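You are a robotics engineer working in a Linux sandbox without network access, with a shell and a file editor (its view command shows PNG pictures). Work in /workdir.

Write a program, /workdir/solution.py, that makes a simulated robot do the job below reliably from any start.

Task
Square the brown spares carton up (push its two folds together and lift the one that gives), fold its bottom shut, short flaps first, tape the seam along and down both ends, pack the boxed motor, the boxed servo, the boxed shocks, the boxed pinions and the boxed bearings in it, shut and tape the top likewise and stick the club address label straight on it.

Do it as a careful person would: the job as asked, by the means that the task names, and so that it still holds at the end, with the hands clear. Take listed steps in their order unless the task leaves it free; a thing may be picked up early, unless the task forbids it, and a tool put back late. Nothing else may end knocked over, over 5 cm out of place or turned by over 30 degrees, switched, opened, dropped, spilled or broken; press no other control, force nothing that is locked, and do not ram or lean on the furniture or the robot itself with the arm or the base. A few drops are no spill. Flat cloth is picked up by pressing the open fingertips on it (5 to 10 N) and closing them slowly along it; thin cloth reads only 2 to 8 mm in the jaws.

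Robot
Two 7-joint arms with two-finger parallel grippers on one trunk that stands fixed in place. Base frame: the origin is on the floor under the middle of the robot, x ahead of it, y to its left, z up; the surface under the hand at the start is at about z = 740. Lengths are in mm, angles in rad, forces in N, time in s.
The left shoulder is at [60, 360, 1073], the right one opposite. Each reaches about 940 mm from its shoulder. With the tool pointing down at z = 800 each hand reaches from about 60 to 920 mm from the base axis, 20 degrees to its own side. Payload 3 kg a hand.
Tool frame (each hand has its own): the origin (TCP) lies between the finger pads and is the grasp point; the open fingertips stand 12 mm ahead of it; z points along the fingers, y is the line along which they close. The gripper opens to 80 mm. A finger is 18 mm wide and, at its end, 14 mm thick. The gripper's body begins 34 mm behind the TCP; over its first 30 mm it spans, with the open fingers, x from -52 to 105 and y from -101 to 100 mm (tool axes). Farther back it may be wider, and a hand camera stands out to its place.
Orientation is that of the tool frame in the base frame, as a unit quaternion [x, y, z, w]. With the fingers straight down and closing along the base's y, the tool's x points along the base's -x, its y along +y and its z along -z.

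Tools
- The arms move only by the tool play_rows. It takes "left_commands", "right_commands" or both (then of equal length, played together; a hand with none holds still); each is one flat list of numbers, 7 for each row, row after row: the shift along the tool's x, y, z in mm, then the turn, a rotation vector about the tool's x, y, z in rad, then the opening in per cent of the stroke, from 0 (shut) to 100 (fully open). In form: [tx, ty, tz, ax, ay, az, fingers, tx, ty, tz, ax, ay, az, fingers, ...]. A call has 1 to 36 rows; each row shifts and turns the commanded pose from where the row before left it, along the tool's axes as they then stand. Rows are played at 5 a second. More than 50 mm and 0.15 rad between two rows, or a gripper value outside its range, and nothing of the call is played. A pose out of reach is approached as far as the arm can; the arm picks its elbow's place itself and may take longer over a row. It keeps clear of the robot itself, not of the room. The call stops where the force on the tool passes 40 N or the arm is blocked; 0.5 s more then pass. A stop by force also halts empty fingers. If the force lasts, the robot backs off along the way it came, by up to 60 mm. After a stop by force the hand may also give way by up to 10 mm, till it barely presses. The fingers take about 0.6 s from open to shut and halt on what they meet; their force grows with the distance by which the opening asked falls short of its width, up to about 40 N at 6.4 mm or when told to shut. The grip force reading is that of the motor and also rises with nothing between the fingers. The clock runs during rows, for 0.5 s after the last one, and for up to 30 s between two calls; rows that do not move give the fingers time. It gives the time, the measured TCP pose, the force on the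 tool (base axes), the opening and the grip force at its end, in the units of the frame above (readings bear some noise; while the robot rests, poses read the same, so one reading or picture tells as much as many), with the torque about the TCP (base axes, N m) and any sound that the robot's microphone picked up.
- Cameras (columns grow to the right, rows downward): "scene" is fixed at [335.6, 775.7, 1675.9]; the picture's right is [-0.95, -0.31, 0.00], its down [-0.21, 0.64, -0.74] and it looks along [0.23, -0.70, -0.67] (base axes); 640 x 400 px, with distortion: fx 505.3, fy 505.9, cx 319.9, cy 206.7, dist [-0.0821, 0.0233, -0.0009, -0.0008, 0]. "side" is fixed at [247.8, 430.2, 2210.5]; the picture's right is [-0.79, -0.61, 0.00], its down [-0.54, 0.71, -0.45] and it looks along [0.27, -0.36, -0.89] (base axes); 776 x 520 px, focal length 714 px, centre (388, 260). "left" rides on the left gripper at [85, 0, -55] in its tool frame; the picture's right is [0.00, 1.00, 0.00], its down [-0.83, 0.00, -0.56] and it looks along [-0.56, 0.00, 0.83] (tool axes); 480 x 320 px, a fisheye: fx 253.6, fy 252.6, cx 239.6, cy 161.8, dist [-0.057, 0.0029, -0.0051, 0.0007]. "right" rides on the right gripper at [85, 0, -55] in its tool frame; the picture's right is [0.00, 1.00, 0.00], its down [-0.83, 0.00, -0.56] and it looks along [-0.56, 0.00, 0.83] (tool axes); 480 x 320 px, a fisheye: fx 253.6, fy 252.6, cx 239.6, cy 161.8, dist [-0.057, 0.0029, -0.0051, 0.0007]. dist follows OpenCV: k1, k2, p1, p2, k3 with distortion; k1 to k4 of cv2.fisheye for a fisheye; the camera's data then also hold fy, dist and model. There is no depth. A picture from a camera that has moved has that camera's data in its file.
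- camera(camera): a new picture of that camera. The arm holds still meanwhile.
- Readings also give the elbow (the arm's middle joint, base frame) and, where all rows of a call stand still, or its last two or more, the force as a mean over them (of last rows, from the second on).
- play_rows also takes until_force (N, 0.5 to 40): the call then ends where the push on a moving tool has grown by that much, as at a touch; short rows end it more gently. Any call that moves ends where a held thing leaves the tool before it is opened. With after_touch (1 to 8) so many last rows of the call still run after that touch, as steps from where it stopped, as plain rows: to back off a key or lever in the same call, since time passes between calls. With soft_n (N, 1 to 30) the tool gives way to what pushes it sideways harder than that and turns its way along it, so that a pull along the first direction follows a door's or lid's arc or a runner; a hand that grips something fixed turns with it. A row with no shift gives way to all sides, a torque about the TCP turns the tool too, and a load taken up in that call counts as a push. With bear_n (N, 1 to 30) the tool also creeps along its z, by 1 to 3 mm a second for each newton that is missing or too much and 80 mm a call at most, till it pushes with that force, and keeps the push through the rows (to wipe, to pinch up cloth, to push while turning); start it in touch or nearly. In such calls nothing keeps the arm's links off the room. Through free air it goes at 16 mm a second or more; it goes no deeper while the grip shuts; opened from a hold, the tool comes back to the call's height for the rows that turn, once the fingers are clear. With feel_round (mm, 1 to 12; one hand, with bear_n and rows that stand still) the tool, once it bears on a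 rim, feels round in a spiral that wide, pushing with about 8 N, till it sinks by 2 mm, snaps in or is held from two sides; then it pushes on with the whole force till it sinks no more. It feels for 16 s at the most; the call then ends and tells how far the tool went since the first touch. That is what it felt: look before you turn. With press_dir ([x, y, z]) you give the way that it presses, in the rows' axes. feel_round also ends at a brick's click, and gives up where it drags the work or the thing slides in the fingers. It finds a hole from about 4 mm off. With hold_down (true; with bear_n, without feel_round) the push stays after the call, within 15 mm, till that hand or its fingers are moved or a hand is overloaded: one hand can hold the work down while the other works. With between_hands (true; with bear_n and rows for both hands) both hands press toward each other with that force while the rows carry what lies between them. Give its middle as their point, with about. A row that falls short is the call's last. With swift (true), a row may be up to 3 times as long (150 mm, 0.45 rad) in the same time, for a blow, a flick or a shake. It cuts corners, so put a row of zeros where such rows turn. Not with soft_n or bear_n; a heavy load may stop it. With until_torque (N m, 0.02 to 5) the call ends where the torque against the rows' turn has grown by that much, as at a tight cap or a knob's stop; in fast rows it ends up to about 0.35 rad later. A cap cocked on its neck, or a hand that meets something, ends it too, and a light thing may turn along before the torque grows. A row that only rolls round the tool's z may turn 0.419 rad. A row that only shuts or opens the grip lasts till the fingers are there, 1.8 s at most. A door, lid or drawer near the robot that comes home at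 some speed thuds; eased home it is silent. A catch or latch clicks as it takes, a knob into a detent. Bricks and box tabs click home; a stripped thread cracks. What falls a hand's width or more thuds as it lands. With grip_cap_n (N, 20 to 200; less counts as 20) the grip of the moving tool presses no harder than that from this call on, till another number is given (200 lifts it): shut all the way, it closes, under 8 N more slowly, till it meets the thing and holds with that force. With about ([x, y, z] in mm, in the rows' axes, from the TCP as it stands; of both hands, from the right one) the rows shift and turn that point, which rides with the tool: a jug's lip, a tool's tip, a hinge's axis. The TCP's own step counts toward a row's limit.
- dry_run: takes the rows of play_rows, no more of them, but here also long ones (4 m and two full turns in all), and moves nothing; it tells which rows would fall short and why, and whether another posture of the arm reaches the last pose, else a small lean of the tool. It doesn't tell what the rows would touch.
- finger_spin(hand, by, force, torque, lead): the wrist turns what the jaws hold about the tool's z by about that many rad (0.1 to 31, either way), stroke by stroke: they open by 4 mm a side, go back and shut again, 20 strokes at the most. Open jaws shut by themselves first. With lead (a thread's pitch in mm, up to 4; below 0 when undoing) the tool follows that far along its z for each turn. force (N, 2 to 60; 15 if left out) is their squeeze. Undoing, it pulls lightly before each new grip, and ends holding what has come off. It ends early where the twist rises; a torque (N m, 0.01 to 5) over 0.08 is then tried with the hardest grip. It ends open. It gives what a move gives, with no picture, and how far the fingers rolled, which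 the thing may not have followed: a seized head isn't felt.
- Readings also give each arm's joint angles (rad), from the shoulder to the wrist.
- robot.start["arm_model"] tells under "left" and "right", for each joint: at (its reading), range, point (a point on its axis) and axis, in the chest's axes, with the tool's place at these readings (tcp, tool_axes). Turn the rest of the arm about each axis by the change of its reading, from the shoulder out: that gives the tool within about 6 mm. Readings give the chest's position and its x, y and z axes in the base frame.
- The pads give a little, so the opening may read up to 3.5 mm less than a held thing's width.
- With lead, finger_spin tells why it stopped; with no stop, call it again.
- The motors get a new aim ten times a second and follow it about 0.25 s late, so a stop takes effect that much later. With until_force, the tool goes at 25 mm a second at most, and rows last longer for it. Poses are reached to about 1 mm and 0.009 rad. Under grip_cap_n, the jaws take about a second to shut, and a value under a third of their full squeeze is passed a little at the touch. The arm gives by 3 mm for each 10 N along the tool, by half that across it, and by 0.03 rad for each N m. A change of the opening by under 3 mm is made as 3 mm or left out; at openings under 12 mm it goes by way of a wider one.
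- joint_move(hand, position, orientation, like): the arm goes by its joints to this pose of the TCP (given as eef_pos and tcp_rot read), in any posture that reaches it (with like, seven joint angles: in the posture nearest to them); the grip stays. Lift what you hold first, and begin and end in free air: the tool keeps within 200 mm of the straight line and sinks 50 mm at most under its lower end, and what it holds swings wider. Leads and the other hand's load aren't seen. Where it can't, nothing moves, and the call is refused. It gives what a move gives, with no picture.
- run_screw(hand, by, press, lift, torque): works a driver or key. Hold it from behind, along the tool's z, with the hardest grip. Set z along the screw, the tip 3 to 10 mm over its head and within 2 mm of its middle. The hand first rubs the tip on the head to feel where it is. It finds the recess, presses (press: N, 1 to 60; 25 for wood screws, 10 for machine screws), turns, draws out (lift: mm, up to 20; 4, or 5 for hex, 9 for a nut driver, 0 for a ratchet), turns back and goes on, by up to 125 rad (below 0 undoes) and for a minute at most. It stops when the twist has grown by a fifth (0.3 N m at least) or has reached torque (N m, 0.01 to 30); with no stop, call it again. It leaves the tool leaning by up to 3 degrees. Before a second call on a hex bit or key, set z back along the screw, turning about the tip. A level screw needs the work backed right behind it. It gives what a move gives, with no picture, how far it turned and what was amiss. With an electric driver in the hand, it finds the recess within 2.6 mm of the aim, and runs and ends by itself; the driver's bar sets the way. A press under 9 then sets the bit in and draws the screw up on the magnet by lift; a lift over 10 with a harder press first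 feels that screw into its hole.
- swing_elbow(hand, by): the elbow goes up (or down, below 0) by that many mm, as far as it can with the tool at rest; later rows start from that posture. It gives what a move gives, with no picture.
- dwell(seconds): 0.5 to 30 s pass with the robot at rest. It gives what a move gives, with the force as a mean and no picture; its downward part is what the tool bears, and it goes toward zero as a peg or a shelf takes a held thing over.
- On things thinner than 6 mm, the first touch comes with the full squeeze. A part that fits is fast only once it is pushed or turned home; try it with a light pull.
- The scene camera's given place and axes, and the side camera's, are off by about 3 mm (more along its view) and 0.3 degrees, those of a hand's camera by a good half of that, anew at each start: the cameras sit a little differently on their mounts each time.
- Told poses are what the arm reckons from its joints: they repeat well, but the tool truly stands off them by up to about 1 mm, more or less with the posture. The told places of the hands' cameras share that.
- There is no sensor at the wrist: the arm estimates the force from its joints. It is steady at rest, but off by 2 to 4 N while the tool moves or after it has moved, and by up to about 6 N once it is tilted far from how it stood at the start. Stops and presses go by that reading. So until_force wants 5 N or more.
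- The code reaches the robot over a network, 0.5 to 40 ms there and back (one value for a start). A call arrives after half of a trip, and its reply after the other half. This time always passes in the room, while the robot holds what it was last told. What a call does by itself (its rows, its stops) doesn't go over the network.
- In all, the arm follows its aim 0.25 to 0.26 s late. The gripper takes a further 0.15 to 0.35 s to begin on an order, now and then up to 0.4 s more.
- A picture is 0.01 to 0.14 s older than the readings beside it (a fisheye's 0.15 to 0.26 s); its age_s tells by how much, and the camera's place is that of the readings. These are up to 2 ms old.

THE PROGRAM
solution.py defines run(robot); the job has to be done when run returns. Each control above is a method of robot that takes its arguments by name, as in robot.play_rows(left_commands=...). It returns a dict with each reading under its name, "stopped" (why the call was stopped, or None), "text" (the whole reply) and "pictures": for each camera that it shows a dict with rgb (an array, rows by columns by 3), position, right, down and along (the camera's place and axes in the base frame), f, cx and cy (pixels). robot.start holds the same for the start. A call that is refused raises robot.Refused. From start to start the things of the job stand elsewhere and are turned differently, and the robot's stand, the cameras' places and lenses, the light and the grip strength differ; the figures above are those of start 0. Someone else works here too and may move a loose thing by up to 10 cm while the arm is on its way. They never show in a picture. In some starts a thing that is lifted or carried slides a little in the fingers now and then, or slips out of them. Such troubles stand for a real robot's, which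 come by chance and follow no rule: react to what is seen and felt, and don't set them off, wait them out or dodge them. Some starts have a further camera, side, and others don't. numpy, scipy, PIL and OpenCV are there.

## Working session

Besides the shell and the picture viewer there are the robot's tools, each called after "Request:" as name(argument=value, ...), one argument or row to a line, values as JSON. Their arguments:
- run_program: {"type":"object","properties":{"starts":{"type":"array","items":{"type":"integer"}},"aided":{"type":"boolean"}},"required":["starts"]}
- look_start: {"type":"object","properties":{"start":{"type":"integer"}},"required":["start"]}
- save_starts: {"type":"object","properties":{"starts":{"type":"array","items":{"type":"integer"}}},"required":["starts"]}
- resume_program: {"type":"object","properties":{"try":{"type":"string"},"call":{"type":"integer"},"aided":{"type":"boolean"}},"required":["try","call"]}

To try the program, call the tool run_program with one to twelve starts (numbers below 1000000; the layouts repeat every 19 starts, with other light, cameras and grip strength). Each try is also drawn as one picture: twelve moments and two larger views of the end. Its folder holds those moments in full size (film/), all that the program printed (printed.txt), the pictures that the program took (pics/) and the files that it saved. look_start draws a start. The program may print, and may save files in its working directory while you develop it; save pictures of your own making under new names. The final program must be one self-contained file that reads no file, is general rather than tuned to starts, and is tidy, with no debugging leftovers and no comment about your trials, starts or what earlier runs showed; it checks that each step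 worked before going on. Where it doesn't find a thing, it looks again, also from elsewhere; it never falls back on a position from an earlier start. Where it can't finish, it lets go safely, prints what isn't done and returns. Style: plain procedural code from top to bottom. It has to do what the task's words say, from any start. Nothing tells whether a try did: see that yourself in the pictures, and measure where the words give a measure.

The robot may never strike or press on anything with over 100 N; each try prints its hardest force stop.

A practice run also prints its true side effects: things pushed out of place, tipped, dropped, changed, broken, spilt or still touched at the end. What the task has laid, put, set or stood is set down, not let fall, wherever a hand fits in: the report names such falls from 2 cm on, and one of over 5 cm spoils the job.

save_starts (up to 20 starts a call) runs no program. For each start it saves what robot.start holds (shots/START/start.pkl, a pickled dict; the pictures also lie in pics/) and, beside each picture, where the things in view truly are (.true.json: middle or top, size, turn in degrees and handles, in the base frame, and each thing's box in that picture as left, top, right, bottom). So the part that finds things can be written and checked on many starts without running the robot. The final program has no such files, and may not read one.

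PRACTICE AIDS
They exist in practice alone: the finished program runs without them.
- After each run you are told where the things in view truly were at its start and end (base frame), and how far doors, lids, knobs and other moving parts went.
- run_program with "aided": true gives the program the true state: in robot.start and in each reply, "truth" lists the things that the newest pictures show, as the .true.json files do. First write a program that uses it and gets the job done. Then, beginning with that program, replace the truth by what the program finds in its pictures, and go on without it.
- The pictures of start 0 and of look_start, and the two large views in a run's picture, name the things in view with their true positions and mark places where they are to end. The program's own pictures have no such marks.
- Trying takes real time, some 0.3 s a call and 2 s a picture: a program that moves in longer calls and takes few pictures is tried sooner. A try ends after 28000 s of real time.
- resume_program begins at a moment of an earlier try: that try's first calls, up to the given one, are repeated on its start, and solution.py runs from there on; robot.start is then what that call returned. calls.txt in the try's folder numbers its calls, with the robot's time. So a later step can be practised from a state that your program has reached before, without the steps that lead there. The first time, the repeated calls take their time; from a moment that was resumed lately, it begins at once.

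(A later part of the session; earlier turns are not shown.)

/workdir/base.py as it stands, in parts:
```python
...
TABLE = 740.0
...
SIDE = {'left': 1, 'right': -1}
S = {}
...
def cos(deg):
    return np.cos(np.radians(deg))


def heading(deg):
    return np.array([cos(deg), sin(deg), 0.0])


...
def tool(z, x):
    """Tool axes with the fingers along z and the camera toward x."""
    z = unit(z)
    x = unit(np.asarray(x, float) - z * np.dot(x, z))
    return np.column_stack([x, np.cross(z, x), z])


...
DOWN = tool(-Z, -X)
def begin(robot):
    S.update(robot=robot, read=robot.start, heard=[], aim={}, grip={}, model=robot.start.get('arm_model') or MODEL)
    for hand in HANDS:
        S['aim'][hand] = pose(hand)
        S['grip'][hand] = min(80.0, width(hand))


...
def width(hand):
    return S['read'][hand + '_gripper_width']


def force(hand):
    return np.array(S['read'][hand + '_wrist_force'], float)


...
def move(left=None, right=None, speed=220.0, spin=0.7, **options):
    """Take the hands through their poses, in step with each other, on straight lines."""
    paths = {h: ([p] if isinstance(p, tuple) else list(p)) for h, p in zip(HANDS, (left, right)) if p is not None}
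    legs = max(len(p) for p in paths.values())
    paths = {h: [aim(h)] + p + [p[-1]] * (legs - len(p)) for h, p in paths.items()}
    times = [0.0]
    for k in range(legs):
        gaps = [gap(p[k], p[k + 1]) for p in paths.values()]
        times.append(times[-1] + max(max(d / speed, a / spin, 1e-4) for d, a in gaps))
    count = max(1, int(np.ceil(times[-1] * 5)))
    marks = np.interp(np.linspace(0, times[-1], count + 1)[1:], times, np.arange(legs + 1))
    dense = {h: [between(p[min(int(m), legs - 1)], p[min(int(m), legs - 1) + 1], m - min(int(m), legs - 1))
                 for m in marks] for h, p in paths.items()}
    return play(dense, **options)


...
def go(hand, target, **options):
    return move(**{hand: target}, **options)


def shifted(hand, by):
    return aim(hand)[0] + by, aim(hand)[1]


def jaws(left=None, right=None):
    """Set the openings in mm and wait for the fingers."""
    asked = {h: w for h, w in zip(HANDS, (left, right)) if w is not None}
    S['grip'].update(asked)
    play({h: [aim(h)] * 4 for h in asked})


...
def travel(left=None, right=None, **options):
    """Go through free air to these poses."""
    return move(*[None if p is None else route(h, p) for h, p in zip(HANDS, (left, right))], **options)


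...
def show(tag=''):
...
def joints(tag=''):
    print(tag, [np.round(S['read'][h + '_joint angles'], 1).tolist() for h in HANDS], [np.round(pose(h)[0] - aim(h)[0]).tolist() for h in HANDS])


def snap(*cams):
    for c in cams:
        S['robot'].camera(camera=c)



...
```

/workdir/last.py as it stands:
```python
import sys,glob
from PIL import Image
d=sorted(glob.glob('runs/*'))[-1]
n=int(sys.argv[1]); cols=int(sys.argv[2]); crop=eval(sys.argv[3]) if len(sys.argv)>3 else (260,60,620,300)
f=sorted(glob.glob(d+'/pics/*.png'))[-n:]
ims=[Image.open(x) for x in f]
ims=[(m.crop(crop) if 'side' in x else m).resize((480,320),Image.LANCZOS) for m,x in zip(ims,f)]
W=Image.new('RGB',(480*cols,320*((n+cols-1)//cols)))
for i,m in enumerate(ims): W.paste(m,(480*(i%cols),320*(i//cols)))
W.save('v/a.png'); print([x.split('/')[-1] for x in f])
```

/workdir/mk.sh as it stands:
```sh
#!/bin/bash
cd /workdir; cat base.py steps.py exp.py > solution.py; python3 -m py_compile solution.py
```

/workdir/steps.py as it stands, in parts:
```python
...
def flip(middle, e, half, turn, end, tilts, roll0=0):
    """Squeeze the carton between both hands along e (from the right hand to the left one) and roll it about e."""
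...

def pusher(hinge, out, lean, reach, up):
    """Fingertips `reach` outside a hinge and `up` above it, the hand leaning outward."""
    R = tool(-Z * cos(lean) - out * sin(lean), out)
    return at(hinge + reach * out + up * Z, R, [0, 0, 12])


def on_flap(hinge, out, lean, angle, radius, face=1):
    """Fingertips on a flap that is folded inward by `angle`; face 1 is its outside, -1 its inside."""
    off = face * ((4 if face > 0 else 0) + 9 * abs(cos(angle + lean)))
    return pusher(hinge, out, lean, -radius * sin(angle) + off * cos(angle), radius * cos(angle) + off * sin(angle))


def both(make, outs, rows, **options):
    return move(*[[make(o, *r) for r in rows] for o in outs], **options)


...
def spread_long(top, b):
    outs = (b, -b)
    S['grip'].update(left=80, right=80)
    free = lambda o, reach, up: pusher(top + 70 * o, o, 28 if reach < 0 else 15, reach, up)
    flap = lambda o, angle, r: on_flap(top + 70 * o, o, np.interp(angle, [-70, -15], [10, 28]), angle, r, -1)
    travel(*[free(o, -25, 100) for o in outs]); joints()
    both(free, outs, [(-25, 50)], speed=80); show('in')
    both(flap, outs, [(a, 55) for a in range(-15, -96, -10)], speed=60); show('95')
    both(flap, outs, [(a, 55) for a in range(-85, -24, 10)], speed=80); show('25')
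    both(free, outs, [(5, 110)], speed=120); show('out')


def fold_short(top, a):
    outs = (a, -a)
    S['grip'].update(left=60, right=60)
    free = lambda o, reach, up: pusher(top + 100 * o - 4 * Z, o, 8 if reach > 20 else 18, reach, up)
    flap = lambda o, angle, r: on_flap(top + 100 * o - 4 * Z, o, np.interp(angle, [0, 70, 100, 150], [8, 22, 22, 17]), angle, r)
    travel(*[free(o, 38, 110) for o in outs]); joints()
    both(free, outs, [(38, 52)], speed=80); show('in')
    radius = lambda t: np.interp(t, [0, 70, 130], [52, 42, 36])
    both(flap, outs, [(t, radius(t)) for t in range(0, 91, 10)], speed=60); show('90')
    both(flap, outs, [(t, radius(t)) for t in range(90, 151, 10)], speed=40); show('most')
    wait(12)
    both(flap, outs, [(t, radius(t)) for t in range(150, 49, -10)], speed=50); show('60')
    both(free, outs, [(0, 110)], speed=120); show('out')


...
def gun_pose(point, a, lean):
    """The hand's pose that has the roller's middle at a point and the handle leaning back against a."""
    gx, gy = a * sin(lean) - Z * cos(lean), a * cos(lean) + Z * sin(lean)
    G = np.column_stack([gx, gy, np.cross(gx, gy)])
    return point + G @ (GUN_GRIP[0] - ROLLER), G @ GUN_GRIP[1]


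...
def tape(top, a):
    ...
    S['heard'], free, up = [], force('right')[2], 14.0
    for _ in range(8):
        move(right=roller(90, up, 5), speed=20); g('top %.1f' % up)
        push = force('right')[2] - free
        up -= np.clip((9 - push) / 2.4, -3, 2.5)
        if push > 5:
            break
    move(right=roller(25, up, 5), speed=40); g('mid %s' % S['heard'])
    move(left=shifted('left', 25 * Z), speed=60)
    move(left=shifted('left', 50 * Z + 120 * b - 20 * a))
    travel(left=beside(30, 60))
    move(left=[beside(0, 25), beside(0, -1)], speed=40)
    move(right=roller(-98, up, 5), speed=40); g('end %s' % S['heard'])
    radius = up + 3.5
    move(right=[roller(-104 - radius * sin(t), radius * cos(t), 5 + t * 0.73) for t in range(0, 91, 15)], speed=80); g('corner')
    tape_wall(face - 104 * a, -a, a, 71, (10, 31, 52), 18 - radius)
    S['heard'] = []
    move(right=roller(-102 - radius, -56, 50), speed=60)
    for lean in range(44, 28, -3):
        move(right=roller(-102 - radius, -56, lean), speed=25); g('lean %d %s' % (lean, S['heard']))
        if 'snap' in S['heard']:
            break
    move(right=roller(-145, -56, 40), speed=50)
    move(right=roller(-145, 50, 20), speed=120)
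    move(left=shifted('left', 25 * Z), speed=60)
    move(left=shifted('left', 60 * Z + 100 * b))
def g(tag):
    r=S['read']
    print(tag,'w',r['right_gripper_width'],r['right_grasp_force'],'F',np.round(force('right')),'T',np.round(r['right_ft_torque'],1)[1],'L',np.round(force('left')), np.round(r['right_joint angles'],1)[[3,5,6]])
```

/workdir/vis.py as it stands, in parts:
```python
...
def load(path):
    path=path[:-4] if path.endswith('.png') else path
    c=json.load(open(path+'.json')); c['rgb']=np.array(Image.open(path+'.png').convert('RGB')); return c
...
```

Request:
resume_program(
  try="025_start8",
  call=47,
  aided=true,
)

```text
start 8: the program ran to its end; ended at 225 s after 56 calls; force stops 0; side effects: none; picture: runs/039_start8/film.png
truly, at the start (base frame, mm): brown spares carton middle [549.0, -82.0, 742.0], turned -92.0 degrees; boxed motor middle [483.0, 188.0, 760.0], turned 128.0 degrees; brown spares carton inside top [504.0, -81.0, 813.0], turned -92.0 degrees; boxed servo middle [605.0, 142.0, 753.0], turned -39.0 degrees; boxed shocks middle [710.0, 103.0, 751.0], turned 34.0 degrees; boxed pinions middle [419.0, 65.0, 750.0], turned -47.0 degrees; boxed bearings middle [762.0, -72.0, 752.0], turned -163.0 degrees; club address label middle [848.0, 153.0, 815.0], turned -89.0 degrees; brown spares carton back top flap middle [630.0, -225.0, 751.0], turned to 0.0 degrees (shut 90.0, open 0.0); brown spares carton right top flap middle [625.0, -255.0, 744.0], turned to -0.0 degrees (shut 90.0, open 0.0); brown spares carton back wall middle [544.0, -222.0, 751.0], turned to 178.0 degrees (shut 90.0, open 0.0); brown spares carton right wall middle [543.0, -253.0, 744.0], turned to 2.0 degrees (shut 90.0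, open 0.0); red tape gun middle [674.0, -398.0, 769.0], turned 10.0 degrees; brown spares carton front top flap middle [635.0, -85.0, 742.0], turned to 0.0 degrees (shut 90.0, open 0.0); brown spares carton back bottom flap middle [458.0, -219.0, 751.0], turned to 0.0 degrees (shut 90.0, open 0.0); brown spares carton left top flap middle [632.0, -55.0, 748.0], turned to 0.0 degrees (shut 90.0, open 0.0)
truly, at the end (base frame, mm): brown spares carton middle [568.0, -152.0, 861.0], turned 0.0 degrees; boxed motor middle [483.0, 188.0, 760.0], turned 128.0 degrees; brown spares carton inside top [568.0, -80.0, 906.0], turned 0.0 degrees; boxed servo middle [553.0, 177.0, 753.0], turned -36.0 degrees; boxed shocks middle [710.0, 103.0, 751.0], turned 34.0 degrees; boxed pinions middle [419.0, 65.0, 750.0], turned -47.0 degrees; boxed bearings middle [762.0, -72.0, 752.0], turned -163.0 degrees; club address label middle [848.0, 153.0, 815.0], turned -89.0 degrees; red tape gun middle [675.0, -400.0, 769.0], turned 10.0 degrees; yellow capped oil middle [586.0, -532.0, 791.0], turned -90.0 degrees; purple capped oil middle [636.0, -560.0, 791.0], turned -90.0 degrees; brown spares carton back bottom flap middle [568.0, -44.0, 912.0], turned to 90.2 degrees (shut 90.0, open 0.0); brown spares carton back wall middle [567.0, -8.0, 861.0], turned to 90.2 degrees (shut 90.0, open 0.0); blue capped oil middle [586.0, -588.0, 791.0], turned -90.0 degrees; red capped oil middle [636.0, -616.0, 791.0], turned -90.0 degrees; brown spares carton right bottom flap middle [634.0, -80.0, 908.0], turned to 90.0 degrees (shut 90.0, open 0.0)
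truly, parts that move: brown spares carton back top flap turns from 90 (shut) to 0 (open) degrees: 0 at the start, 0 to 1.5 on the way, 1.5 at the end; brown spares carton right top flap turns from 90 (shut) to 0 (open) degrees: -0 at the start, -0 to -0 on the way, 0 at the end; brown spares carton back wall turns from 90 (shut) to 0 (open) degrees: 178 at the start, 90.2 to 178 on the way, 90.2 at the end; brown spares carton right wall turns from 90 (shut) to 0 (open) degrees: 2 at the start, 2 to 89.8 on the way, 89.8 at the end; brown spares carton front top flap turns from 90 (shut) to 0 (open) degrees: 0 at the start, 0 to 1 on the way, 0.2 at the end; brown spares carton back bottom flap turns from 90 (shut) to 0 (open) degrees: 0 at the start, 0 to 90.3 on the way, 90.2 at the end; brown spares carton left top flap turns from 90 (shut) to 0 (open) degrees: 0 at the start, 0 to 0 on the way, -0 at the end; brown spares carton front bottom flap turns from 90 (shut) to 0 (open) degrees: 45.7 at the start, 45.7 to 90.4 on the way, 90.3 at the end
at gun w 60.0 0.0 F [1. 1. 0.] T -0.0 L [-1. -0.  0.] [ 1.8  1.  -0.2]
grip w 22.0 24.1 F [0. 1. 1.] T -0.1 L [-1. -0.  0.] [ 1.8  1.  -0.2]
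lifted w 22.0 23.3 F [-0.  1. -4.] T 0.3 L [ 0. -0.  0.] [ 1.7  1.5 -0.2]
52 6.0 ['rip'] w 22.0 23.1 F [ 5. -1. -6.] T -0.9 L [-1.  0. 14.] [1.5 1.5 1. ]
31 6.0 [] w 22.0 24.1 F [ 3. -2. -6.] T -0.7 L [-1. -0. 14.] [1.5 1.5 1. ]
31 7.5 [] w 22.0 24.4 F [ 3. -2. -6.] T -0.8 L [-2.  0. 14.] [1.5 1.5 1. ]
31 9.0 ['rip'] w 22.0 24.1 F [ 5. -1. -6.] T -1.0 L [-2.  0. 15.] [1.5 1.5 1. ]
10 9.0 [] w 22.0 23.8 F [ 5. -1. -7.] T -0.9 L [-2.  0. 14.] [1.6 1.5 1. ]
10 10.5 ['rip'] w 22.2 24.2 F [ 6. -1. -6.] T -1.0 L [-2.  0. 14.] [1.6 1.5 1. ]
top 14.0 w 22.0 23.9 F [ 3. -1. -4.] T -0.2 L [ 1. -2. 13.] [1.8 1.6 0.7]
top 11.5 w 22.0 24.3 F [ 2. -0. -3.] T -0.1 L [ 1. -2. 14.] [1.8 1.6 0.7]
top 9.0 w 22.0 23.7 F [ 2. -0.  2.] T -0.2 L [ 2. -2. 13.] [1.8 1.6 0.7]
mid ['rip', 'rip'] w 22.0 24.2 F [ 2. -1.  4.] T -0.2 L [ 2. -2. 13.] [2.1 1.6 0.6]
end ['rip', 'rip', 'rip', 'rip', 'rip'] w 21.9 23.5 F [ 3. -2.  8.] T -0.3 L [-5.  1. 21.] [2.5 1.8 0.5]
corner w 21.9 24.2 F [ 0. -1. -4.] T 0.0 L [-4.  0. 20.] [ 2.8  1.7 -0.9]
10 6.1 ['rip'] w 22.0 24.4 F [-7. -1. -4.] T 0.7 L [-2. -0. 20.] [ 2.8  1.7 -0.9]
31 6.1 ['rip'] w 22.2 24.6 F [-5. -1. -3.] T 0.5 L [-2. -0. 20.] [ 2.8  1.7 -1. ]
52 6.1 ['rip'] w 22.2 24.2 F [-4. -0. -4.] T 0.5 L [-2.  0. 20.] [ 2.8  1.6 -1. ]
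lean 44 [] w 22.2 23.3 F [-1. -2. -8.] T 0.2 L [-1. -0. 19.] [ 2.7  1.8 -0.5]
lean 41 [] w 22.2 23.7 F [-1. -2. -6.] T 0.1 L [-2. -0. 20.] [ 2.7  1.8 -0.4]
lean 38 [] w 22.2 24.1 F [-1. -1. -6.] T 0.1 L [-2.  0. 20.] [ 2.7  1.8 -0.3]
lean 35 [] w 22.2 24.1 F [-3. -2. -5.] T 0.2 L [-1. -0. 19.] [ 2.7  1.8 -0.3]
lean 32 [] w 22.2 24.0 F [-7. -2. -3.] T 0.6 L [-1. -0. 19.] [ 2.7  1.8 -0.2]
lean 29 [] w 22.6 24.2 F [-10.  -0.   0.] T 0.7 L [-0. -1. 19.] [ 2.6  1.8 -0.1]
down w 22.0 23.3 F [1. 1. 0.] T -0.0 L [-1. -0.  2.] [ 1.8  1.  -0. ]
```

```bash
cd /workdir; python3 last.py 2 2; tail -1 runs/039*/calls.txt
```

```text
['119_left.png', '125_left.png']
103 225.0 s play_rows
```

View /workdir/v/a.png

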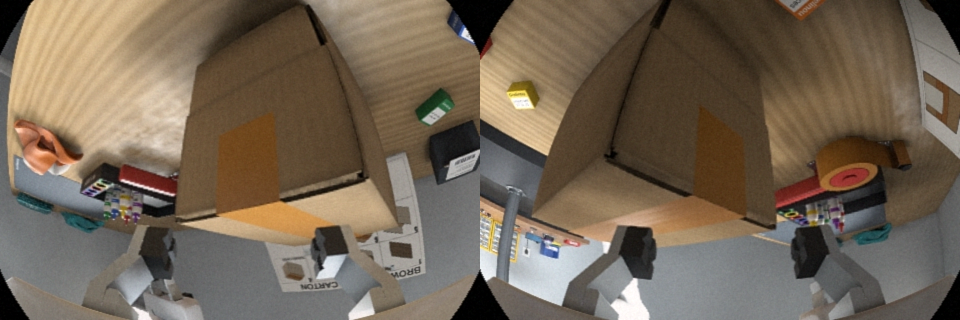

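```bash
cd /workdir
sed -n 66,96p runs/039_start8/calls.txt | tr '\n' ';'
cat > exp.py <<'E'
STAGE=0
FAKE=False
def run(robot):
    begin(robot); S['grip'].update(right=0,left=60)
    top=np.array([567,-81,912.]); a=X; b=Y; S['top']=top; face=top+2*Z
    roller = lambda along, up, lean: gun_pose(face + along * a + up * Z, a, lean)
    S['aim'].update(left=pusher(top+58*b,b,40,0,-1),right=roller(-116+6.1,-52,71))
    g('start')
    for s,d,l in ((-113,62,55),(-113,70,46),(-113,70,42),(-113,70,39),(-113,70,36),(-120,75,36),(-130,80,30),(-140,80,20),(-145,56,20),(-145,30,20),(-145,0,20),(-145,-30,20),(-145,-60,20)):
        move(right=roller(s,-d,l),speed=40); g('%d %d %d %s'%(s,d,l,S['heard']))
        if S['heard']: break
E
./mk.sh
```

```text
66 166.7 s play_rows;67 169.0 s play_rows;68 170.1 s play_rows;69 171.2 s play_rows;70 174.2 s play_rows;71 176.7 s play_rows;72 180.4 s play_rows;73 184.1 s play_rows;74 185.0 s play_rows;75 186.1 s play_rows;76 187.2 s play_rows;77 189.1 s play_rows;78 190.4 s play_rows;79 191.4 s play_rows;80 192.3 s play_rows;81 193.2 s play_rows;82 194.1 s play_rows;83 195.0 s play_rows;84 196.9 s play_rows;85 198.7 s play_rows;86 199.8 s play_rows;87 200.9 s play_rows;88 204.4 s play_rows;89 206.2 s play_rows;90 207.7 s play_rows;91 209.4 s play_rows;92 210.9 s play_rows;93 212.2 s play_rows;94 214.2 s play_rows;95 215.8 s play_rows;96 215.8 s camera;
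```

Request:
resume_program(
  try="039_start8",
  call=76,
  aided=true,
)

```text
start 8: the program ran to its end; ended at 203 s after 13 calls; force stops 0; side effects: spares carton back bottom is still touched; carton gun is still touched; picture: runs/040_start8/film.png
truly, at the start (base frame, mm): brown spares carton middle [549.0, -82.0, 742.0], turned -92.0 degrees; boxed motor middle [483.0, 188.0, 760.0], turned 128.0 degrees; brown spares carton inside top [504.0, -81.0, 813.0], turned -92.0 degrees; boxed servo middle [605.0, 142.0, 753.0], turned -39.0 degrees; boxed shocks middle [710.0, 103.0, 751.0], turned 34.0 degrees; boxed pinions middle [419.0, 65.0, 750.0], turned -47.0 degrees; boxed bearings middle [762.0, -72.0, 752.0], turned -163.0 degrees; club address label middle [848.0, 153.0, 815.0], turned -89.0 degrees; brown spares carton back top flap middle [630.0, -225.0, 751.0], turned to 0.0 degrees (shut 90.0, open 0.0); brown spares carton right top flap middle [625.0, -255.0, 744.0], turned to -0.0 degrees (shut 90.0, open 0.0); brown spares carton back wall middle [544.0, -222.0, 751.0], turned to 178.0 degrees (shut 90.0, open 0.0); brown spares carton right wall middle [543.0, -253.0, 744.0], turned to 2.0 degrees (shut 90.0, open 0.0); red tape gun middle [674.0, -398.0, 769.0], turned 10.0 degrees; brown spares carton front top flap middle [635.0, -85.0, 742.0], turned to 0.0 degrees (shut 90.0, open 0.0); brown spares carton back bottom flap middle [458.0, -219.0, 751.0], turned to 0.0 degrees (shut 90.0, open 0.0); brown spares carton left top flap middle [632.0, -55.0, 748.0], turned to 0.0 degrees (shut 90.0, open 0.0)
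truly, at the end (base frame, mm): brown spares carton middle [571.0, -152.0, 861.0], turned 1.0 degrees; brown spares carton inside top [570.0, -80.0, 906.0], turned 1.0 degrees; boxed shocks middle [710.0, 103.0, 751.0], turned 34.0 degrees; boxed pinions middle [419.0, 65.0, 750.0], turned -47.0 degrees; boxed bearings middle [762.0, -72.0, 752.0], turned -163.0 degrees; club address label middle [848.0, 153.0, 815.0], turned -89.0 degrees; brown spares carton back bottom flap middle [570.0, -44.0, 912.0], turned to 90.2 degrees (shut 90.0, open 0.0); brown spares carton back wall middle [569.0, -8.0, 861.0], turned to 90.2 degrees (shut 90.0, open 0.0); red tape gun middle [421.0, -82.0, 1124.0], turned 1.0 degrees; brown spares carton left bottom flap middle [504.0, -81.0, 908.0], turned to 90.0 degrees (shut 90.0, open 0.0); brown spares carton right bottom flap middle [636.0, -79.0, 908.0], turned to 90.0 degrees (shut 90.0, open 0.0); brown spares carton front bottom flap middle [571.0, -116.0, 912.0], turned to 90.3 degrees (shut 90.0, open 0.0); brown spares carton left wall middle [468.0, -81.0, 861.0], turned to 89.8 degrees (shut 90.0, open 0.0); brown spares carton back top flap middle [569.0, -9.0, 775.0], turned to 1.8 degrees (shut 90.0, open 0.0); brown spares carton left top flap middle [468.0, -82.0, 779.0], turned to -0.0 degrees (shut 90.0, open 0.0); brown spares carton front top flap middle [571.0, -152.0, 775.0], turned to 0.3 degrees (shut 90.0, open 0.0)
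truly, parts that move: brown spares carton back top flap turns from 90 (shut) to 0 (open) degrees: 0 at the start, 0 to 2.3 on the way, 1.8 at the end; brown spares carton right top flap turns from 90 (shut) to 0 (open) degrees: -0 at the start, -0 to -0 on the way, 0 at the end; brown spares carton back wall turns from 90 (shut) to 0 (open) degrees: 178 at the start, 90.2 to 178 on the way, 90.2 at the end; brown spares carton right wall turns from 90 (shut) to 0 (open) degrees: 2 at the start, 2 to 2 on the way, 2 at the end; brown spares carton front top flap turns from 90 (shut) to 0 (open) degrees: 0 at the start, 0 to 1 on the way, 0.3 at the end; brown spares carton back bottom flap turns from 90 (shut) to 0 (open) degrees: 0 at the start, 0 to 90.3 on the way, 90.2 at the end; brown spares carton left top flap turns from 90 (shut) to 0 (open) degrees: 0 at the start, 0 to 0 on the way, -0 at the end; brown spares carton front bottom flap turns from 90 (shut) to 0 (open) degrees: 45.7 at the start, 45.7 to 90.4 on the way, 90.3 at the end
start w 22.2 24.1 F [-4. -0. -4.] T 0.5 L [-2.  0. 20.] [ 2.8  1.6 -1. ]
-113 62 55 [] w 22.2 24.1 F [-0. -2. -6.] T 0.0 L [-2. -0. 20.] [ 2.7  1.7 -0.7]
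-113 70 46 [] w 22.2 23.7 F [-1. -1. -8.] T 0.2 L [-2.  0. 20.] [ 2.7  1.7 -0.5]
-113 70 42 [] w 22.2 23.8 F [-5. -2. -5.] T 0.3 L [-2.  0. 20.] [ 2.7  1.8 -0.4]
-113 70 39 [] w 22.2 24.0 F [-10.  -1.  -1.] T 0.4 L [-0. -1. 19.] [ 2.7  1.8 -0.4]
-113 70 36 [] w 22.4 23.9 F [-13.  -2.   2.] T 0.4 L [ 3. -2. 18.] [ 2.7  1.8 -0.3]
-120 75 36 [] w 22.4 24.2 F [-2. -2. -4.] T 0.2 L [ 1. -1. 19.] [ 2.7  1.8 -0.3]
-130 80 30 [] w 22.4 23.5 F [-9. -2.  1.] T 0.2 L [ 0.  0. 20.] [ 2.7  1.8 -0.2]
-140 80 20 [] w 22.4 24.0 F [-20.  -2.  15.] T 0.4 L [ 3. -0. 18.] [ 2.6  1.8 -0. ]
-145 56 20 [] w 22.0 24.0 F [ 1. -1. -7.] T -0.1 L [ 2. -1. 19.] [2.7 1.8 0. ]
-145 30 20 [] w 22.0 23.5 F [-0. -1. -6.] T -0.0 L [ 2. -1. 19.] [2.7 1.8 0.1]
-145 0 20 [] w 22.0 24.1 F [-1. -1. -7.] T -0.0 L [ 1. -1. 19.] [2.7 1.9 0.2]
-145 -30 20 [] w 22.0 24.4 F [ 1. -2. -7.] T -0.2 L [ 2. -2. 19.] [2.7 1.9 0.3]
-145 -60 20 ['snap'] w 22.0 24.4 F [-0. -3. -7.] T 0.0 L [ 2. -2. 18.] [2.7 1.9 0.4]
```

```bash
cd /workdir; sed -i 's/for s,d,l in (.*):$/for s,d,l in ((-114,62,58),(-114,72,52),(-114,72,48),(-114,72,45),(-114,80,52),(-114,80,48),(-114,88,54),(-114,88,51),(-114,88,49),(-114,62,48),(-114,62,42),(-114,62,38),(-114,62,35),(-114,45,38),(-114,45,30)):/' exp.py; ./mk.sh
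```

```text
(no output)
```

Request:
resume_program(
  try="039_start8",
  call=76,
  aided=true,
)

```text
start 8: the program ran to its end; ended at 202 s after 14 calls; force stops 0; side effects: spares carton back bottom is still touched; carton gun is still touched; picture: runs/041_start8/film.png
truly, at the start (base frame, mm): brown spares carton middle [549.0, -82.0, 742.0], turned -92.0 degrees; boxed motor middle [483.0, 188.0, 760.0], turned 128.0 degrees; brown spares carton inside top [504.0, -81.0, 813.0], turned -92.0 degrees; boxed servo middle [605.0, 142.0, 753.0], turned -39.0 degrees; boxed shocks middle [710.0, 103.0, 751.0], turned 34.0 degrees; boxed pinions middle [419.0, 65.0, 750.0], turned -47.0 degrees; boxed bearings middle [762.0, -72.0, 752.0], turned -163.0 degrees; club address label middle [848.0, 153.0, 815.0], turned -89.0 degrees; brown spares carton back top flap middle [630.0, -225.0, 751.0], turned to 0.0 degrees (shut 90.0, open 0.0); brown spares carton right top flap middle [625.0, -255.0, 744.0], turned to -0.0 degrees (shut 90.0, open 0.0); brown spares carton back wall middle [544.0, -222.0, 751.0], turned to 178.0 degrees (shut 90.0, open 0.0); brown spares carton right wall middle [543.0, -253.0, 744.0], turned to 2.0 degrees (shut 90.0, open 0.0); red tape gun middle [674.0, -398.0, 769.0], turned 10.0 degrees; brown spares carton front top flap middle [635.0, -85.0, 742.0], turned to 0.0 degrees (shut 90.0, open 0.0); brown spares carton back bottom flap middle [458.0, -219.0, 751.0], turned to 0.0 degrees (shut 90.0, open 0.0); brown spares carton left top flap middle [632.0, -55.0, 748.0], turned to 0.0 degrees (shut 90.0, open 0.0)
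truly, at the end (base frame, mm): brown spares carton middle [569.0, -152.0, 861.0], turned 0.0 degrees; boxed motor middle [483.0, 188.0, 760.0], turned 128.0 degrees; brown spares carton inside top [568.0, -81.0, 906.0], turned 0.0 degrees; boxed servo middle [553.0, 177.0, 753.0], turned -36.0 degrees; boxed pinions middle [419.0, 65.0, 750.0], turned -47.0 degrees; boxed bearings middle [762.0, -72.0, 752.0], turned -163.0 degrees; club address label middle [848.0, 153.0, 815.0], turned -89.0 degrees; brown spares carton back bottom flap middle [568.0, -44.0, 912.0], turned to 90.2 degrees (shut 90.0, open 0.0); brown spares carton back wall middle [568.0, -9.0, 861.0], turned to 90.2 degrees (shut 90.0, open 0.0); red tape gun middle [405.0, -83.0, 1010.0], turned 2.0 degrees; brown spares carton left bottom flap middle [502.0, -81.0, 908.0], turned to 90.0 degrees (shut 90.0, open 0.0); brown spares carton right bottom flap middle [635.0, -80.0, 908.0], turned to 90.0 degrees (shut 90.0, open 0.0); brown spares carton front bottom flap middle [569.0, -117.0, 912.0], turned to 90.3 degrees (shut 90.0, open 0.0); brown spares carton left wall middle [467.0, -81.0, 861.0], turned to 89.8 degrees (shut 90.0, open 0.0); brown spares carton right wall middle [670.0, -80.0, 861.0], turned to 89.8 degrees (shut 90.0, open 0.0); brown spares carton back top flap middle [568.0, -10.0, 775.0], turned to 1.4 degrees (shut 90.0, open 0.0)
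truly, parts that move: brown spares carton back top flap turns from 90 (shut) to 0 (open) degrees: 0 at the start, 0 to 1.4 on the way, 1.4 at the end; brown spares carton right top flap turns from 90 (shut) to 0 (open) degrees: -0 at the start, -0 to -0 on the way, -0 at the end; brown spares carton back wall turns from 90 (shut) to 0 (open) degrees: 178 at the start, 90.2 to 178 on the way, 90.2 at the end; brown spares carton right wall turns from 90 (shut) to 0 (open) degrees: 2 at the start, 2 to 89.8 on the way, 89.8 at the end; brown spares carton front top flap turns from 90 (shut) to 0 (open) degrees: 0 at the start, 0 to 0 on the way, 0 at the end; brown spares carton back bottom flap turns from 90 (shut) to 0 (open) degrees: 0 at the start, 0 to 90.3 on the way, 90.2 at the end; brown spares carton left top flap turns from 90 (shut) to 0 (open) degrees: 0 at the start, 0 to 0 on the way, -0 at the end; brown spares carton left bottom flap turns from 90 (shut) to 0 (open) degrees: 90 at the start, 90 to 90 on the way, 90 at the end
start w 22.2 24.1 F [-4. -0. -4.] T 0.5 L [-2.  0. 20.] [ 2.8  1.6 -1. ]
-114 62 58 [] w 22.2 24.1 F [-1. -1. -7.] T 0.2 L [-1.  0. 19.] [ 2.7  1.7 -0.8]
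-114 72 52 [] w 22.2 23.7 F [-1. -0. -7.] T 0.2 L [-2.  1. 21.] [ 2.7  1.7 -0.7]
-114 72 48 [] w 22.2 23.6 F [-1. -2. -8.] T 0.2 L [-3.  1. 21.] [ 2.7  1.7 -0.6]
-114 72 45 [] w 22.2 24.2 F [-1. -2. -6.] T 0.0 L [-2.  2. 20.] [ 2.7  1.7 -0.5]
-114 80 52 [] w 22.2 24.2 F [-0. -0. -5.] T 0.1 L [-3.  1. 20.] [ 2.7  1.7 -0.7]
-114 80 48 [] w 22.2 24.5 F [-1. -2. -7.] T 0.2 L [-2.  0. 20.] [ 2.7  1.7 -0.6]
-114 88 54 [] w 22.2 24.5 F [ 1. -0. -6.] T 0.1 L [-3.  1. 21.] [ 2.7  1.7 -0.8]
-114 88 51 [] w 22.2 24.0 F [-2. -1. -6.] T 0.1 L [-2.  1. 20.] [ 2.7  1.7 -0.7]
-114 88 49 [] w 22.2 24.4 F [-2. -0. -6.] T 0.1 L [-3.  1. 21.] [ 2.7  1.7 -0.6]
-114 62 48 [] w 22.2 24.3 F [-1. -1. -7.] T 0.2 L [-2.  1. 20.] [ 2.7  1.8 -0.6]
-114 62 42 [] w 22.2 23.8 F [-1. -1. -6.] T 0.2 L [-2.  1. 20.] [ 2.7  1.8 -0.4]
-114 62 38 [] w 22.2 24.3 F [-5. -1. -4.] T 0.2 L [-0. -1. 18.] [ 2.7  1.8 -0.3]
-114 62 35 [] w 22.2 24.5 F [-10.  -0.   0.] T 0.6 L [ 0. -1. 19.] [ 2.7  1.8 -0.3]
-114 45 38 ['snap'] w 22.2 23.6 F [ 1. -1. -6.] T 0.1 L [-1. -1. 19.] [ 2.7  1.8 -0.3]
```

```bash
cd /workdir
python3 - <<'E'
s=open('steps.py').read()
a=s.index("    move(right=roller(-102 - radius, -56, 50), speed=60)"); b=s.index("    move(left=shifted('left', 25 * Z), speed=60)\n    move(left=shifted('left', 60 * Z + 100 * b))")
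s=s[:a]+'''    move(right=roller(-102 - radius, -60, 45), speed=60)
    move(right=roller(-102 - radius, -60, 35), speed=20); g('blade')
    move(right=roller(-102 - radius, -44, 38), speed=25); g('cut %s' % S['heard'])
    move(right=[roller(-145, -40, 38), roller(-145, 70, 20)], speed=120); g('away %s' % S['heard'])
'''+s[b:]
s=s.replace("def pusher(hinge","""def turn_over(top, a, end):
    \"\"\"Squeeze the long walls between both hands and roll the carton over onto its taped bottom.\"\"\"
    b = np.cross(Z, a)
    poses = flip(top - 67 * Z, b, 74, 180, end, [-18, 0, 25], -180)
    raised = lambda share, reach, up: [(p + up * Z, R) for p, R in poses(share, reach)]
    S['grip'].update(left=50, right=50)
    travel(*raised(0, 135, 190)); joints()
    move(*raised(0, 105, 0), speed=150); joints()
    move(*raised(0, 69, 0), speed=30); show('squeezed')
    shares = np.linspace(0, 1, 19)
    way = [raised(s, 69, np.interp(s, [0, 0.3, 0.6, 1], [35, 85, 85, 25])) for s in shares]
    move(*way[0], speed=50)
    move(*zip(*way), speed=80, spin=0.5); show('turned'); joints()
    move(*raised(1, 69, 0), speed=25); show('down')
    move(*raised(1, 90, 0), speed=40); show('off')
    move(*raised(1, 130, 170))


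def pusher(hinge""")
s=s.replace("""    return move(*[[make(o, *r) for r in rows] for o in outs], **options)""","""    return move(*[[make(o, *r) for r in rows] for o in outs], **options)""")
s=s.replace("off = face * ((4 if face > 0 else 0) + 9 * abs(cos(angle + lean)))","off = face * (2 + 9 * abs(cos(angle + lean)))")
s=s.replace("top + 70 * o","top + 72 * o").replace("top + 100 * o - 4 * Z","top + 102 * o - 4 * Z")
open('steps.py','w').write(s)
s=open('base.py').read()
s=s.replace("paths = {h: ([p] if isinstance(p, tuple) else list(p))","paths = {h: ([p] if isinstance(p[0], np.ndarray) else list(p))")
open('base.py','w').write(s)
E
cat > exp.py <<'E'
STAGE=0
FAKE=False
def run(robot):
    begin(robot)
    top=np.array([568,-80,912.]); a=X; b=Y
    turn_over(top,a,np.array([575,-80,809.5])); snap('side')
    top=np.array([575,-80,843.])
    spread_long(top,b); snap('side')
E
./mk.sh; python3 fake.py 8 2>&1 | tail -5
```

```text
fake time 30.900000000000002 calls 13
```

Request:
resume_program(
  try="039_start8",
  call=103,
  aided=true,
)

```text
start 8: the program ran to its end; ended at 259 s after 15 calls; force stops 0; side effects: none; picture: runs/042_start8/film.png
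truly, at the start (base frame, mm): brown spares carton middle [549.0, -82.0, 742.0], turned -92.0 degrees; boxed motor middle [483.0, 188.0, 760.0], turned 128.0 degrees; brown spares carton inside top [504.0, -81.0, 813.0], turned -92.0 degrees; boxed servo middle [605.0, 142.0, 753.0], turned -39.0 degrees; boxed shocks middle [710.0, 103.0, 751.0], turned 34.0 degrees; boxed pinions middle [419.0, 65.0, 750.0], turned -47.0 degrees; boxed bearings middle [762.0, -72.0, 752.0], turned -163.0 degrees; club address label middle [848.0, 153.0, 815.0], turned -89.0 degrees; brown spares carton back top flap middle [630.0, -225.0, 751.0], turned to 0.0 degrees (shut 90.0, open 0.0); brown spares carton right top flap middle [625.0, -255.0, 744.0], turned to -0.0 degrees (shut 90.0, open 0.0); brown spares carton back wall middle [544.0, -222.0, 751.0], turned to 178.0 degrees (shut 90.0, open 0.0); brown spares carton right wall middle [543.0, -253.0, 744.0], turned to 2.0 degrees (shut 90.0, open 0.0); red tape gun middle [674.0, -398.0, 769.0], turned 10.0 degrees; brown spares carton front top flap middle [635.0, -85.0, 742.0], turned to 0.0 degrees (shut 90.0, open 0.0); brown spares carton back bottom flap middle [458.0, -219.0, 751.0], turned to 0.0 degrees (shut 90.0, open 0.0); brown spares carton left top flap middle [632.0, -55.0, 748.0], turned to 0.0 degrees (shut 90.0, open 0.0)
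truly, at the end (base frame, mm): brown spares carton middle [574.0, -154.0, 792.0], turned -180.0 degrees; boxed motor middle [483.0, 188.0, 760.0], turned 128.0 degrees; brown spares carton inside top [574.0, -82.0, 748.0], turned -180.0 degrees; boxed pinions middle [419.0, 65.0, 750.0], turned -47.0 degrees; boxed bearings middle [762.0, -72.0, 752.0], turned -163.0 degrees; club address label middle [848.0, 153.0, 815.0], turned -89.0 degrees; brown spares carton back top flap middle [574.0, 16.0, 868.0], turned to -45.7 degrees (shut 90.0, open 0.0); brown spares carton front top flap middle [574.0, -179.0, 868.0], turned to -46.0 degrees (shut 90.0, open 0.0); brown spares carton left top flap middle [676.0, -82.0, 875.0], turned to -0.0 degrees (shut 90.0, open 0.0); brown spares carton right top flap middle [472.0, -82.0, 875.0], turned to 0.0 degrees (shut 90.0, open 0.0); brown spares carton back wall middle [574.0, -10.0, 792.0], turned to 90.2 degrees (shut 90.0, open 0.0); brown spares carton left wall middle [676.0, -82.0, 792.0], turned to 89.8 degrees (shut 90.0, open 0.0); brown spares carton right wall middle [472.0, -82.0, 792.0], turned to 89.8 degrees (shut 90.0, open 0.0); brown spares carton front bottom flap middle [574.0, -118.0, 742.0], turned to 90.2 degrees (shut 90.0, open 0.0); brown spares carton back bottom flap middle [574.0, -46.0, 742.0], turned to 90.1 degrees (shut 90.0, open 0.0); brown spares carton left bottom flap middle [640.0, -82.0, 746.0], turned to 89.9 degrees (shut 90.0, open 0.0)
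truly, parts that move: brown spares carton back top flap turns from 90 (shut) to 0 (open) degrees: 0 at the start, -93.3 to 1.5 on the way, -45.7 at the end; brown spares carton right top flap turns from 90 (shut) to 0 (open) degrees: -0 at the start, -0 to -0 on the way, 0 at the end; brown spares carton back wall turns from 90 (shut) to 0 (open) degrees: 178 at the start, 90.2 to 178 on the way, 90.2 at the end; brown spares carton right wall turns from 90 (shut) to 0 (open) degrees: 2 at the start, 2 to 89.8 on the way, 89.8 at the end; brown spares carton front top flap turns from 90 (shut) to 0 (open) degrees: 0 at the start, -93.9 to 1.2 on the way, -46 at the end; brown spares carton back bottom flap turns from 90 (shut) to 0 (open) degrees: 0 at the start, 0 to 90.3 on the way, 90.1 at the end; brown spares carton left top flap turns from 90 (shut) to 0 (open) degrees: 0 at the start, 0 to 0 on the way, -0 at the end; brown spares carton left bottom flap turns from 90 (shut) to 0 (open) degrees: 90 at the start, 89.9 to 90 on the way, 89.9 at the end
 [[-0.2, 0.2, 0.5, 2.2, 1.5, 1.1, -2.3], [-0.9, 0.2, 0.8, 2.3, 1.2, 1.3, -2.3]] [[-0.0, -0.0, -1.0], [0.0, 0.0, -0.0]]
 [[-0.2, 0.7, 0.5, 2.1, 1.5, 0.9, -2.6], [-0.7, 0.7, 0.7, 2.2, 1.1, 1.0, -2.6]] [[-1.0, -1.0, -1.0], [0.0, -1.0, -1.0]]
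squeezed C[568, -153, 861] y0 t90 I[568, -81, 906] y0 Kbf=90 Ktf=1 Kw=90 fbf=90 ftf=1 lbf=90 lw=90 rbf=90 rtf=0 | L [0 8 2] R [ -1 -12   1]
turned C[575, -153, 815] y-180 t90 Kbf=90 Ktf=1 Kw=90 fbf=90 ftf=1 lbf=90 ltf=0 lw=90 rbf=90 rtf=0 | L [1 8 1] R [ -1 -10   0]
 [[-0.1, 0.7, 0.5, 2.0, 1.5, 0.7, 0.6], [-0.4, 0.6, 0.5, 2.2, 1.2, 0.9, 0.6]] [[-1.0, 4.0, -1.0], [0.0, -6.0, -0.0]]
down C[576, -152, 792] y-180 t90 Kbf=90 Ktf=1 Kw=90 fbf=90 ftf=1 lbf=90 ltf=0 lw=90 rbf=90 rtf=0 | L [ 0 10  4] R [-1 -9  4]
off C[576, -153, 792] y-180 t90 Kbf=90 Ktf=1 Kw=90 fbf=90 ftf=1 lbf=90 ltf=0 lw=90 rbf=90 rtf=0 | L [0 0 1] R [-1  1 -1]
 [[0.0, 0.4, 0.6, 2.0, 0.4, 0.5, -1.3], [-0.4, 0.2, 0.7, 2.3, 0.5, 0.6, -1.7]] [[-2.0, -1.0, -0.0], [0.0, -1.0, -1.0]]
in C[576, -153, 792] y-180 t90 I[575, -81, 748] y-180 Ktf=0 Kw=90 fbf=90 ftf=0 ltf=0 lw=90 rtf=0 rw=90 | L [0 0 1] R [0 1 3]
95 C[574, -154, 792] y-180 t90 I[574, -82, 748] y-180 Kbf=90 Ktf=-93 Kw=90 fbf=90 ftf=-94 ltf=0 lw=90 rtf=0 | L [ 1 -2  4] R [1 2 6]
25 C[574, -154, 792] y-180 t90 I[574, -82, 748] y-180 Kbf=90 Ktf=-46 Kw=90 fbf=90 ftf=-46 ltf=0 lw=90 rtf=0 | L [-1  0  1] R [-1  0  0]
out C[574, -154, 792] y-180 t90 I[574, -82, 748] y-180 Ktf=-46 Kw=90 fbf=90 ftf=-46 ltf=0 lw=90 rtf=0 rw=90 | L [-1 -1  0] R [-1  0 -1]
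```

```bash
cd /workdir
python3 - <<'E'
import json
for t in json.load(open('shots/8/pics/000_side.true.json')):
    if 'boxed' in t['name'] or 'label' in t['name']: print(t)
E
cat > exp.py <<'E'
STAGE=0
FAKE=False
def run(robot):
    begin(robot)
    top=np.array([574,-82,843.]); a=X; b=Y
    S['grip'].update(left=70,right=70)
    travel(left=(top+[0,260,170],DOWN),right=(top+[0,-260,170],DOWN))
    for name,hand,c,yaw,w,h,cam,spot,deep in (('motor','left',(483,188),128,42,40,38,(-2,23),14),('servo','left',(553,177),-36,44,26,54,(-2,-23),10),
        ('shocks','left',(710,103),34,36,22,124,(43,-22),10),('pinions','left',(419,65),-47,44,20,133,(0,-23),10),('bearings','right',(762,-72),-163,40,24,17,(43,22),10)):
        R=tool(-Z,heading(cam)); p=np.array([*c,TABLE+h+12-deep])
        S['grip'][hand]=70
        travel(**{hand:(p+220*Z,R)}); go(hand,(p,R),speed=150); jaws(**{hand:0}); 
        go(hand,(p+230*Z,R)); print(name,width(hand),force(hand))
        q=top+spot[0]*a+spot[1]*b; q[2]=812
        travel(**{hand:(q+170*Z,tool(-Z,-a))})
        go(hand,shifted(hand,-110*Z),speed=150)
        go(hand,shifted(hand,-60*Z),speed=50); show('low')
        jaws(**{hand:width(hand)+9}); print(S['heard']); S['heard']=[]
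        go(hand,shifted(hand,170*Z),speed=150); 
        if name=='bearings': snap(hand)
        travel(**{hand:(top+[0,SIDE[hand]*260,170],DOWN)})
    snap('side'); show('end')
E
./mk.sh; python3 fake.py 8 2>&1 | grep fake
```

```text
fake time 99.70000000000002 calls 51Traceback (most recent call last):
  File "<stdin>", line 3, in <module>
TypeError: string indices must be integers, not 'str'
```

Request:
resume_program(
  try="042_start8",
  call=118,
  aided=true,
)

```text
start 8: the program ran to its end; ended at 374 s after 53 calls; force stops 2, the hardest at 48 N; side effects: boxed motor was let fall 3 cm into its place; boxed servo was let fall 4 cm into its place; boxed bearings was let fall 3 cm into its place; picture: runs/043_start8/film.png
truly, at the start (base frame, mm): brown spares carton middle [549.0, -82.0, 742.0], turned -92.0 degrees; boxed motor middle [483.0, 188.0, 760.0], turned 128.0 degrees; brown spares carton inside top [504.0, -81.0, 813.0], turned -92.0 degrees; boxed servo middle [605.0, 142.0, 753.0], turned -39.0 degrees; boxed shocks middle [710.0, 103.0, 751.0], turned 34.0 degrees; boxed pinions middle [419.0, 65.0, 750.0], turned -47.0 degrees; boxed bearings middle [762.0, -72.0, 752.0], turned -163.0 degrees; club address label middle [848.0, 153.0, 815.0], turned -89.0 degrees; brown spares carton back top flap middle [630.0, -225.0, 751.0], turned to 0.0 degrees (shut 90.0, open 0.0); brown spares carton right top flap middle [625.0, -255.0, 744.0], turned to -0.0 degrees (shut 90.0, open 0.0); brown spares carton back wall middle [544.0, -222.0, 751.0], turned to 178.0 degrees (shut 90.0, open 0.0); brown spares carton right wall middle [543.0, -253.0, 744.0], turned to 2.0 degrees (shut 90.0, open 0.0); red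 tape gun middle [674.0, -398.0, 769.0], turned 10.0 degrees; brown spares carton front top flap middle [635.0, -85.0, 742.0], turned to 0.0 degrees (shut 90.0, open 0.0); brown spares carton back bottom flap middle [458.0, -219.0, 751.0], turned to 0.0 degrees (shut 90.0, open 0.0); brown spares carton left top flap middle [632.0, -55.0, 748.0], turned to 0.0 degrees (shut 90.0, open 0.0)
truly, at the end (base frame, mm): brown spares carton middle [568.0, -159.0, 792.0], turned 180.0 degrees; boxed motor middle [574.0, -64.0, 765.0], turned -89.0 degrees; brown spares carton inside top [569.0, -87.0, 748.0], turned 180.0 degrees; boxed servo middle [579.0, -108.0, 759.0], turned 93.0 degrees; boxed shocks middle [710.0, 103.0, 751.0], turned 34.0 degrees; boxed pinions middle [580.0, -108.0, 782.0], turned 3.0 degrees; boxed bearings middle [635.0, -46.0, 767.0], turned 0.0 degrees; club address label middle [848.0, 153.0, 815.0], turned -89.0 degrees; brown spares carton front top flap middle [568.0, -184.0, 868.0], turned to -45.4 degrees (shut 90.0, open 0.0); brown spares carton back top flap middle [569.0, 10.0, 868.0], turned to -45.7 degrees (shut 90.0, open 0.0); red tape gun middle [675.0, -400.0, 769.0], turned 10.0 degrees; brown spares carton back wall middle [569.0, -15.0, 792.0], turned to 90.2 degrees (shut 90.0, open 0.0); long stick pack middle [578.0, 319.0, 752.0], turned 0.0 degrees; yellow capped oil middle [586.0, -532.0, 791.0], turned -90.0 degrees; brown spares carton left top flap middle [671.0, -88.0, 875.0], turned to -1.3 degrees (shut 90.0, open 0.0); brown spares carton right top flap middle [466.0, -86.0, 875.0], turned to -1.4 degrees (shut 90.0, open 0.0)
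truly, parts that move: brown spares carton back top flap turns from 90 (shut) to 0 (open) degrees: 0 at the start, -93.3 to 1.5 on the way, -45.7 at the end; brown spares carton right top flap turns from 90 (shut) to 0 (open) degrees: -0 at the start, -1.4 to -0 on the way, -1.4 at the end; brown spares carton back wall turns from 90 (shut) to 0 (open) degrees: 178 at the start, 90.2 to 178 on the way, 90.2 at the end; brown spares carton right wall turns from 90 (shut) to 0 (open) degrees: 2 at the start, 2 to 89.8 on the way, 89.8 at the end; brown spares carton front top flap turns from 90 (shut) to 0 (open) degrees: 0 at the start, -93.9 to 1.2 on the way, -45.4 at the end; brown spares carton back bottom flap turns from 90 (shut) to 0 (open) degrees: 0 at the start, 0 to 90.2 on the way, 90 at the end; brown spares carton left top flap turns from 90 (shut) to 0 (open) degrees: 0 at the start, -4.3 to 0 on the way, -1.3 at the end; brown spares carton right bottom flap turns from 90 (shut) to 0 (open) degrees: 90 at the start, 89.8 to 90 on the way, 89.8 at the end
motor 41.8 [ 0.1 -0.6 -2.8]
low C[558, -158, 799] y176 t93 I[563, -89, 751] y176 Kbf=90 Ktf=-78 Kw=90 fbf=90 lbf=90 lw=90 rbf=90 rw=90 | L [ 1 -1  6] R [1 0 0]
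[]
servo 43.5 [ 0.5 -0.5 -0.2]
low C[557, -152, 792] y176 t89 I[562, -79, 749] y176 Kbf=90 Kw=90 fbf=90 ftf=-80 lbf=90 ltf=0 lw=90 rbf=90 | L [0 2 6] R [0 1 0]
[]
  !! stopped in row 8 (left hand): the force on the tool passed its limit at 40 N (the readings are from after the stop); the commanded pose is now the measured one
shocks 0.0 [ 0.5 -0.7 -0.7]
  !! stopped in row 6 (left hand): the force on the tool passed its limit at 48 N (the readings are from after the stop); the commanded pose is now the measured one
low C[557, -157, 792] y176 t90 I[562, -85, 748] y176 Kbf=90 Ktf=-45 Kw=90 fbf=90 ftf=-46 lbf=90 ltf=-4 lw=90 | L [-1 -1  5] R [ 1 -1  1]
[]
pinions 39.3 [-0.5 -1.5 -0.5]
low C[557, -157, 792] y176 t90 I[562, -85, 748] y176 Kbf=90 Kw=90 fbf=90 ftf=-82 lbf=90 ltf=-1 lw=90 rbf=90 | L [-2 -2  6] R [1 0 0]
[]
bearings 31.4 [ 1.   0.  -1.1]
low C[565, -160, 795] y179 t91 I[567, -89, 749] y179 Kbf=90 Ktf=-82 Kw=90 fbf=90 lbf=90 ltf=-4 lw=90 rbf=90 | L [ 0 -1  0] R [-1 -2 10]
[]
end C[568, -159, 792] y180 t90 I[569, -87, 748] y180 Ktf=-46 Kw=90 ftf=-45 | L [ 0 -1  1] R [1 1 1]
```

```bash
cd /workdir; python3 last.py 2 2; tail -1 runs/043*/calls.txt
```

```text
['206_right.png', '209_side.png']
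171 374.3 s camera
```

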